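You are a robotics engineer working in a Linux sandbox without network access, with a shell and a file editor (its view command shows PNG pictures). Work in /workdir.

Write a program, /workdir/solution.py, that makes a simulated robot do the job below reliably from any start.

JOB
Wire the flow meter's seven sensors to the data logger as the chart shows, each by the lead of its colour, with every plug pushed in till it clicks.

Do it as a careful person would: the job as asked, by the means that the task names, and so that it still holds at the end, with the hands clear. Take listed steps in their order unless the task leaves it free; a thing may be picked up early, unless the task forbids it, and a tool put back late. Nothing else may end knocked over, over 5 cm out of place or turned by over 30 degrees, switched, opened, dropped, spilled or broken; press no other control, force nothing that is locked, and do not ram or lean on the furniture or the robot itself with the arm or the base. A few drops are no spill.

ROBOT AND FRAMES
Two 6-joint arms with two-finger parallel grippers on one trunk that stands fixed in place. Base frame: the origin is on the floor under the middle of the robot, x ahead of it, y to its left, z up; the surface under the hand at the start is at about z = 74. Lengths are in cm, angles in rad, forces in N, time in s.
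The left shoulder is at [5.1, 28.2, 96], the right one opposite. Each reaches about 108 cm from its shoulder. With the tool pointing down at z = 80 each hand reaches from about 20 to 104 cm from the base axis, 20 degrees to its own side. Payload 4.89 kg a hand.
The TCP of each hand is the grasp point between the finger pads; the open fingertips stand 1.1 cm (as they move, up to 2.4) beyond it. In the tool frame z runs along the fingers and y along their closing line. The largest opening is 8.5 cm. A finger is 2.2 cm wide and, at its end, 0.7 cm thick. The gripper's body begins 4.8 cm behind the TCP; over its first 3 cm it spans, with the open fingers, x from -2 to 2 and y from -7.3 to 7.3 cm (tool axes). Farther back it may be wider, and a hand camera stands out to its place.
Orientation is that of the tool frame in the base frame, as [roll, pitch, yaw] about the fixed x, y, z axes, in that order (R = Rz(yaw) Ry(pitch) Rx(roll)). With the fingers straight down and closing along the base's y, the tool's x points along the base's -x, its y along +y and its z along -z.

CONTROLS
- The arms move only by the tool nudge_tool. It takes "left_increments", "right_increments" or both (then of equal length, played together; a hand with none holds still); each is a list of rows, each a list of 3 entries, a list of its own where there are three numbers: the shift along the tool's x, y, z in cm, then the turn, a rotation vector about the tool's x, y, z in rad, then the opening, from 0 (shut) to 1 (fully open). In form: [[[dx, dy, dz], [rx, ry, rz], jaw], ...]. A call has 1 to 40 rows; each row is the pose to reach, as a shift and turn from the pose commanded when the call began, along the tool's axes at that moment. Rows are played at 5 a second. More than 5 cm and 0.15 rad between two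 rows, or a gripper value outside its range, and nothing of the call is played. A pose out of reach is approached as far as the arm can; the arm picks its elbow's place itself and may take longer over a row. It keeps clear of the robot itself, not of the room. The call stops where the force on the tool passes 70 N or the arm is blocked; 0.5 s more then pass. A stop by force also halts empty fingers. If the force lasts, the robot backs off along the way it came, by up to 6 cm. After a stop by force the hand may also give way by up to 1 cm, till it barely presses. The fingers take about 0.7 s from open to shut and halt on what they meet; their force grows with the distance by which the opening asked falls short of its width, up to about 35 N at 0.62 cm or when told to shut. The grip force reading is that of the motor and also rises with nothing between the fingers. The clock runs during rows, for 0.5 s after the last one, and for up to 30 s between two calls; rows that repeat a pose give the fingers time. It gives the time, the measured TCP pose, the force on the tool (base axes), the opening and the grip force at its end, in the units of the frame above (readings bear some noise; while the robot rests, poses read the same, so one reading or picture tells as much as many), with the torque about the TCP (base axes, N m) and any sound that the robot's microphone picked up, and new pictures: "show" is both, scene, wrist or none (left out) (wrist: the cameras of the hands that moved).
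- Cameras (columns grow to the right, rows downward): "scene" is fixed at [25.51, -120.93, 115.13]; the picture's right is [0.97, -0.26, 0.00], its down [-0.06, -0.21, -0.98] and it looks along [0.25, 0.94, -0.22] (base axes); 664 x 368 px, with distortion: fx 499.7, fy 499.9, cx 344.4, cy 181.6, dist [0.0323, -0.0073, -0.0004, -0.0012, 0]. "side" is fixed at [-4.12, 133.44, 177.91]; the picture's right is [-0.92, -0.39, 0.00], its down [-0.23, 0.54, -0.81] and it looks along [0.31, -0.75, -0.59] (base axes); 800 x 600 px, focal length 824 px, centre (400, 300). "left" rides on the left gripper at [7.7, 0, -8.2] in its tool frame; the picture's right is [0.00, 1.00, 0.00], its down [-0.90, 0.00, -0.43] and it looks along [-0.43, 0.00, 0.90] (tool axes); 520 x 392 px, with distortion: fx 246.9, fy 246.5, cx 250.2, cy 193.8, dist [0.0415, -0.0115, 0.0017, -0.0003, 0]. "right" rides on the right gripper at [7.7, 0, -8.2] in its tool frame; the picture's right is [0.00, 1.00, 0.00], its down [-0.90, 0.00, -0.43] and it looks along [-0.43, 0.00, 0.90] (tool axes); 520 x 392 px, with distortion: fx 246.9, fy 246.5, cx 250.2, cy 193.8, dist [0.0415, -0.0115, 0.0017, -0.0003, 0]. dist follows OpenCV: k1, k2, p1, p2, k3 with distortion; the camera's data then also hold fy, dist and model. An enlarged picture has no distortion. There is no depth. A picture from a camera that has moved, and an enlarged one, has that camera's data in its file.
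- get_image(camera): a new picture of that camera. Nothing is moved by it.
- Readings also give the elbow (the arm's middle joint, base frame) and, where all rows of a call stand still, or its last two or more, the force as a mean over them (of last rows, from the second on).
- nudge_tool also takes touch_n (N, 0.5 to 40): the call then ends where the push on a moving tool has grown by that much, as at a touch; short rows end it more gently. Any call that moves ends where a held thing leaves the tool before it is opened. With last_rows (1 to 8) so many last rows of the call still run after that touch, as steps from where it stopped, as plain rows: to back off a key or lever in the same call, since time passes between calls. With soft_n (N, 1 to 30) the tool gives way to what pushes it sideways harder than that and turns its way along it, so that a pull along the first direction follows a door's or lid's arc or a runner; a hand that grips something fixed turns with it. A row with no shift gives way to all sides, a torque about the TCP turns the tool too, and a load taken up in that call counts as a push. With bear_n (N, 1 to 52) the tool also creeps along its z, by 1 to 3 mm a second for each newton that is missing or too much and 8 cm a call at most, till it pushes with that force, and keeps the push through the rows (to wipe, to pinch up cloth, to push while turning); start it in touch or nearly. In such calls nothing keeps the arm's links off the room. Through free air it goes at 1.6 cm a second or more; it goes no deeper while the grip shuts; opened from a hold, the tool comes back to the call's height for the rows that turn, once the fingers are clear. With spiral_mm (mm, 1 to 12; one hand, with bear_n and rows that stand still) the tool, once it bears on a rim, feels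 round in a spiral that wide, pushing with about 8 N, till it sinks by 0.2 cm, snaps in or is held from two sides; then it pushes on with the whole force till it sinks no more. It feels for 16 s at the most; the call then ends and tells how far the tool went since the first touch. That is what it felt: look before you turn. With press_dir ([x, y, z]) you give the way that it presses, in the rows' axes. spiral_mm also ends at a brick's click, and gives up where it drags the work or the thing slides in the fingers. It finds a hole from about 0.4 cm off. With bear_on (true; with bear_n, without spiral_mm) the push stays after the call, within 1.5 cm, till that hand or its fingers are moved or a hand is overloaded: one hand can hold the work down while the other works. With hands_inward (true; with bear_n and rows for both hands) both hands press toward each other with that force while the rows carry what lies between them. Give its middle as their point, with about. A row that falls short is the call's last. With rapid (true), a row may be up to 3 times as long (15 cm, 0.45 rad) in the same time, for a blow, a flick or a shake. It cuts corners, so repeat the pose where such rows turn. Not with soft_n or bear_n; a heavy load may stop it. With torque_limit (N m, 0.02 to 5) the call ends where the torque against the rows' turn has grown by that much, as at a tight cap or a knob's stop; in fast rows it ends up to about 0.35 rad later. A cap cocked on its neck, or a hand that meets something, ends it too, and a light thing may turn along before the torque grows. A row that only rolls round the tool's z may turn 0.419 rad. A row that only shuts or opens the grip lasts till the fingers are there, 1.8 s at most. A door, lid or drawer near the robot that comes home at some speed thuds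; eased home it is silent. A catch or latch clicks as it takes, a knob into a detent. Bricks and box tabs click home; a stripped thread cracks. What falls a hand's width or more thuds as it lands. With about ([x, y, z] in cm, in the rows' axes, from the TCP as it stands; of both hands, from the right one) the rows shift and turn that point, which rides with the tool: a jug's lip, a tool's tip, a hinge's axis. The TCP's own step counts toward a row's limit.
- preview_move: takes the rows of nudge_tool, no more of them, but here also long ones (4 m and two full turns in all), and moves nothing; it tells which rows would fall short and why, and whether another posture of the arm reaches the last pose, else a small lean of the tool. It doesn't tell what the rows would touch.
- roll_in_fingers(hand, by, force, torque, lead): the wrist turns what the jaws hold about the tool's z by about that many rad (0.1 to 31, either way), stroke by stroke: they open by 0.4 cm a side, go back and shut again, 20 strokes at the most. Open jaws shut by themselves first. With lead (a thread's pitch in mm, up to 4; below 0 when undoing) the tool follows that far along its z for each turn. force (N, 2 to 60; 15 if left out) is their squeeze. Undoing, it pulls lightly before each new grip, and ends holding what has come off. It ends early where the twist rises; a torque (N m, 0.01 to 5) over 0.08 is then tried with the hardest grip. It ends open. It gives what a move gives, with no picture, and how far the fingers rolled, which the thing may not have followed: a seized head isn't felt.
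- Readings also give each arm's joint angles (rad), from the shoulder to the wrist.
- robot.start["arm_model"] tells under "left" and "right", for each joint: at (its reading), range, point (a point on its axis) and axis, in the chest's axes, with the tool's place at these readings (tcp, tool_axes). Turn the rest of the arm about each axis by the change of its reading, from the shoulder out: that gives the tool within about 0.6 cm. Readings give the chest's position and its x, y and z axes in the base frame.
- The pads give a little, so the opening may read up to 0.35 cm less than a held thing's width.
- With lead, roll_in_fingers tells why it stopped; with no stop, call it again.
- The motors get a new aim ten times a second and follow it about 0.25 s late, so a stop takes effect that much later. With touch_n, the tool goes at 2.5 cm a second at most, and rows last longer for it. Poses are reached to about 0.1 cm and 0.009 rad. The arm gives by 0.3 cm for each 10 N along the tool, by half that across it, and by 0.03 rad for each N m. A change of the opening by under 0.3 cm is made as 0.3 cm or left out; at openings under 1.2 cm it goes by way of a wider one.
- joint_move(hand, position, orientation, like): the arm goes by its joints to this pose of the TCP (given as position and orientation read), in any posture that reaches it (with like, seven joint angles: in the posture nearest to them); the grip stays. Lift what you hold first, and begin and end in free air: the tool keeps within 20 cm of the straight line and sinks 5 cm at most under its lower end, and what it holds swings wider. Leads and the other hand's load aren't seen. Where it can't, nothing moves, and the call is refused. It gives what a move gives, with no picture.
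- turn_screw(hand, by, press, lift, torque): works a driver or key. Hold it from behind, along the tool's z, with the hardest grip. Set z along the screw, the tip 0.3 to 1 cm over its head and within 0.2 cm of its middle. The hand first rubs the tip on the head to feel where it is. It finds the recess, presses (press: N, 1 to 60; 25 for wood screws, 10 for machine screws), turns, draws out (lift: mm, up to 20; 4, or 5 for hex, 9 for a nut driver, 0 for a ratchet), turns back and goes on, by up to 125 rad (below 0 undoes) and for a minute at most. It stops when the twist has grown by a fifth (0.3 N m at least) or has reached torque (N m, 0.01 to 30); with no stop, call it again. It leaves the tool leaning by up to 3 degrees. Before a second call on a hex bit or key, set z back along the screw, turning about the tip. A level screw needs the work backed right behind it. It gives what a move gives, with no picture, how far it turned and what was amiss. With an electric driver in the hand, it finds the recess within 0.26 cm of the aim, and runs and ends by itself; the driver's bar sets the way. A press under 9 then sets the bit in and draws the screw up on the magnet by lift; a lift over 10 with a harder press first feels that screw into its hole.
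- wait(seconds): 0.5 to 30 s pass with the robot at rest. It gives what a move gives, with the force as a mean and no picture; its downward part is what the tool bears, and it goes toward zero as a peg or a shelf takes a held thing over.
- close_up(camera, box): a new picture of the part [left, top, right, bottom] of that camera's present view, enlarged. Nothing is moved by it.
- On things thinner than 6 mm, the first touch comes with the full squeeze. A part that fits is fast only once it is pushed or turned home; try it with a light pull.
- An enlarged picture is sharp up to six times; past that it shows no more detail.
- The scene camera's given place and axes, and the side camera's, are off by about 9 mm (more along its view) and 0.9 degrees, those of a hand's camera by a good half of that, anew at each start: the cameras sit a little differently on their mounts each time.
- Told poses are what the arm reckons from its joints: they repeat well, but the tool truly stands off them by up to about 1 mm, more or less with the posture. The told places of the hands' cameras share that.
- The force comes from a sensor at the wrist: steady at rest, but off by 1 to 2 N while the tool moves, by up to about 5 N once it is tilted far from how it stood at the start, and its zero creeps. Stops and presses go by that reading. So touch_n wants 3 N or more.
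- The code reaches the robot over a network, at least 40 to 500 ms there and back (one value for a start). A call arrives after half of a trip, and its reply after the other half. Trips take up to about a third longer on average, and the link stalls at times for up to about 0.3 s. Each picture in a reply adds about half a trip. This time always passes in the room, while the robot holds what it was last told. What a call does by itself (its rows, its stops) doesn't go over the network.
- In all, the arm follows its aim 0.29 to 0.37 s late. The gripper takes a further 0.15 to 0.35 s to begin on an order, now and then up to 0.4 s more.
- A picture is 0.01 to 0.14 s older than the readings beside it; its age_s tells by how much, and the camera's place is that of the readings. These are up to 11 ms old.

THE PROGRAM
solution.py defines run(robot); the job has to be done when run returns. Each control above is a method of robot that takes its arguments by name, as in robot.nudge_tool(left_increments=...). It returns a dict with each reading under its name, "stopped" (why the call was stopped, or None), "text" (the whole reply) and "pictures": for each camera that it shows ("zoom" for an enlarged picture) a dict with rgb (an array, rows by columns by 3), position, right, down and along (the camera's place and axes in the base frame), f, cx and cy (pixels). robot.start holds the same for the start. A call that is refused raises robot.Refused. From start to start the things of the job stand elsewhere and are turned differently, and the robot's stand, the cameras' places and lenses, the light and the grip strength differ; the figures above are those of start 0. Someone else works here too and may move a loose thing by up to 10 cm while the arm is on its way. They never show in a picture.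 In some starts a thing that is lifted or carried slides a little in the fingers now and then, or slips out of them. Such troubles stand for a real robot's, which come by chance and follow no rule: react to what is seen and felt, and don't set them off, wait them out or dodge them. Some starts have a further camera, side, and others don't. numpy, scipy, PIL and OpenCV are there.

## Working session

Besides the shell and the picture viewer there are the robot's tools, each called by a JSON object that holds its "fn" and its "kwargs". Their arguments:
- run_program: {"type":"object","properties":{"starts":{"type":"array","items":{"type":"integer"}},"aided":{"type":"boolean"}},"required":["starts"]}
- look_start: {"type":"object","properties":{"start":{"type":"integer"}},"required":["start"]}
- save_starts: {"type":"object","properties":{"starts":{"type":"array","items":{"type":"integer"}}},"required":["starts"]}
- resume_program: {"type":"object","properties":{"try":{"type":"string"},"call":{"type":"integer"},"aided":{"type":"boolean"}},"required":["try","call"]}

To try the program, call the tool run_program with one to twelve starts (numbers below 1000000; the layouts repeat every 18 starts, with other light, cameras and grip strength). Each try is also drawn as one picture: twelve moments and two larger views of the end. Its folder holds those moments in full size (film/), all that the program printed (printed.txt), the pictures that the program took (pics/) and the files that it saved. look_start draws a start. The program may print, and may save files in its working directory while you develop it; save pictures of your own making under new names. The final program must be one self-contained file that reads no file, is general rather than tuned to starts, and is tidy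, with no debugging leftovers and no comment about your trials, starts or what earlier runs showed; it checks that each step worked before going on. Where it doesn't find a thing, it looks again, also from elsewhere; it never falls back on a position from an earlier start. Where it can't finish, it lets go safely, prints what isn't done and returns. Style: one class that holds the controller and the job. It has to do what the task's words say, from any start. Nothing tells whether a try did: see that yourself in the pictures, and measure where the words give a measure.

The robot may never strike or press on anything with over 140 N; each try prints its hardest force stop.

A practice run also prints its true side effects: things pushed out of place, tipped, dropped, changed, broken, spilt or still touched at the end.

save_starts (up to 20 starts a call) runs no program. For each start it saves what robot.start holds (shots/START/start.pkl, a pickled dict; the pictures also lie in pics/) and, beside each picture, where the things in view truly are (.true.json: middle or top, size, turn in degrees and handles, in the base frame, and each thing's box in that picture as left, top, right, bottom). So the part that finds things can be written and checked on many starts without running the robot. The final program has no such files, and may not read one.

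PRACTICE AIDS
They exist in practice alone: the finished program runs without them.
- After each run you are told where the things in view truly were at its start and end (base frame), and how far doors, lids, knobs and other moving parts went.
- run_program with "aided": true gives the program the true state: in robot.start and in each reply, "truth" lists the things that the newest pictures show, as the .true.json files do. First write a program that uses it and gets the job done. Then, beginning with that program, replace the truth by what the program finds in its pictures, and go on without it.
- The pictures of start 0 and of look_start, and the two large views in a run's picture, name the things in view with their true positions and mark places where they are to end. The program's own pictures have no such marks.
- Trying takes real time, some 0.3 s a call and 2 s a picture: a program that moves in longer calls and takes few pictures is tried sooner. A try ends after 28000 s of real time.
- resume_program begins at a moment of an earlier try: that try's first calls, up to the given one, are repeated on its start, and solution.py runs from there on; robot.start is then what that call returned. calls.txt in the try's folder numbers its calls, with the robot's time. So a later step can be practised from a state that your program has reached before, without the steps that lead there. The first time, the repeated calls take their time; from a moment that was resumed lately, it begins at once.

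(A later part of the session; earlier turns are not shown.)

View /workdir/dev/show.png

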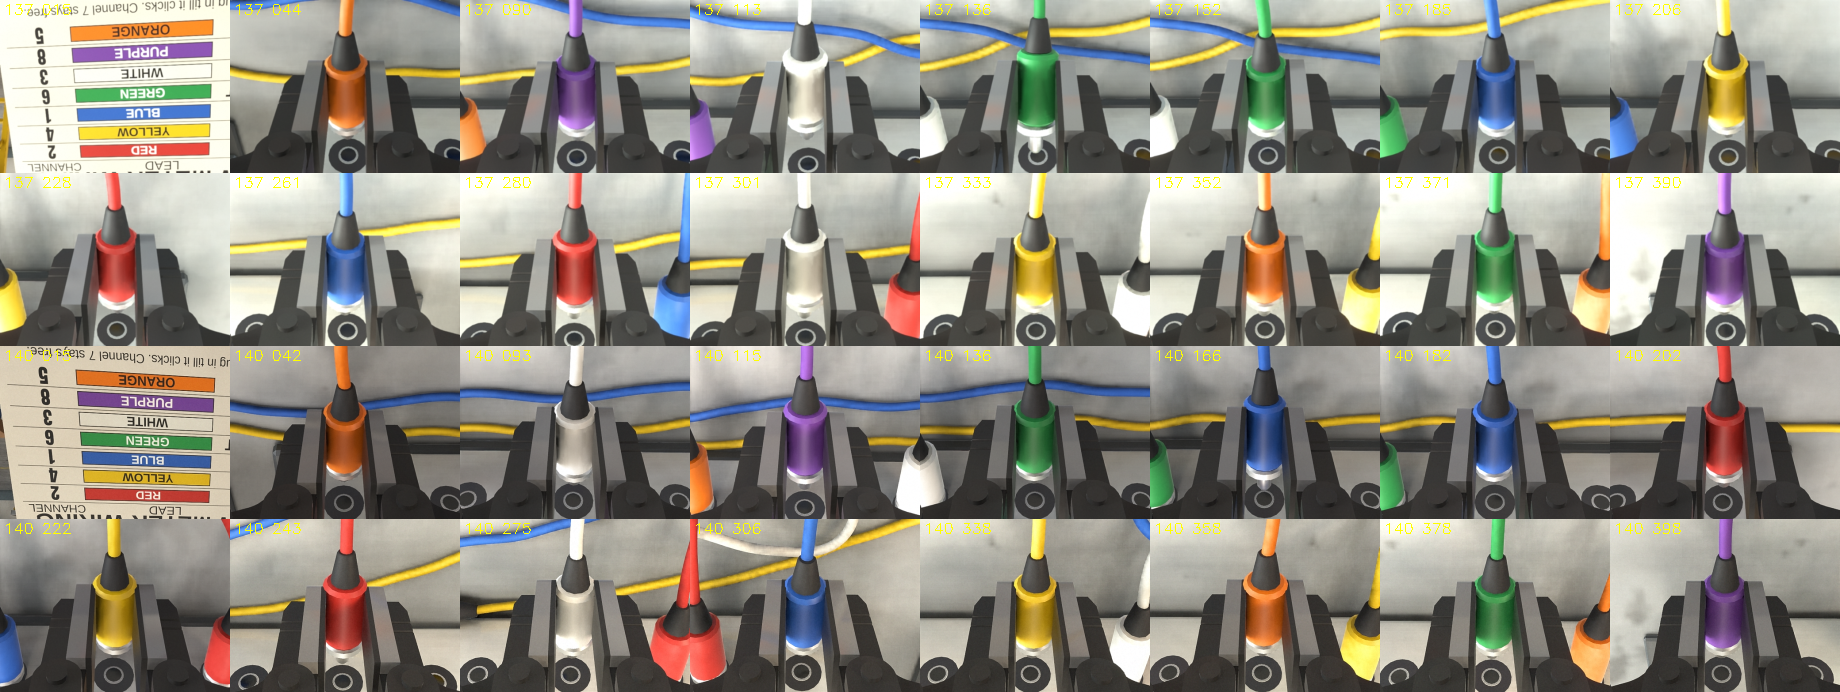

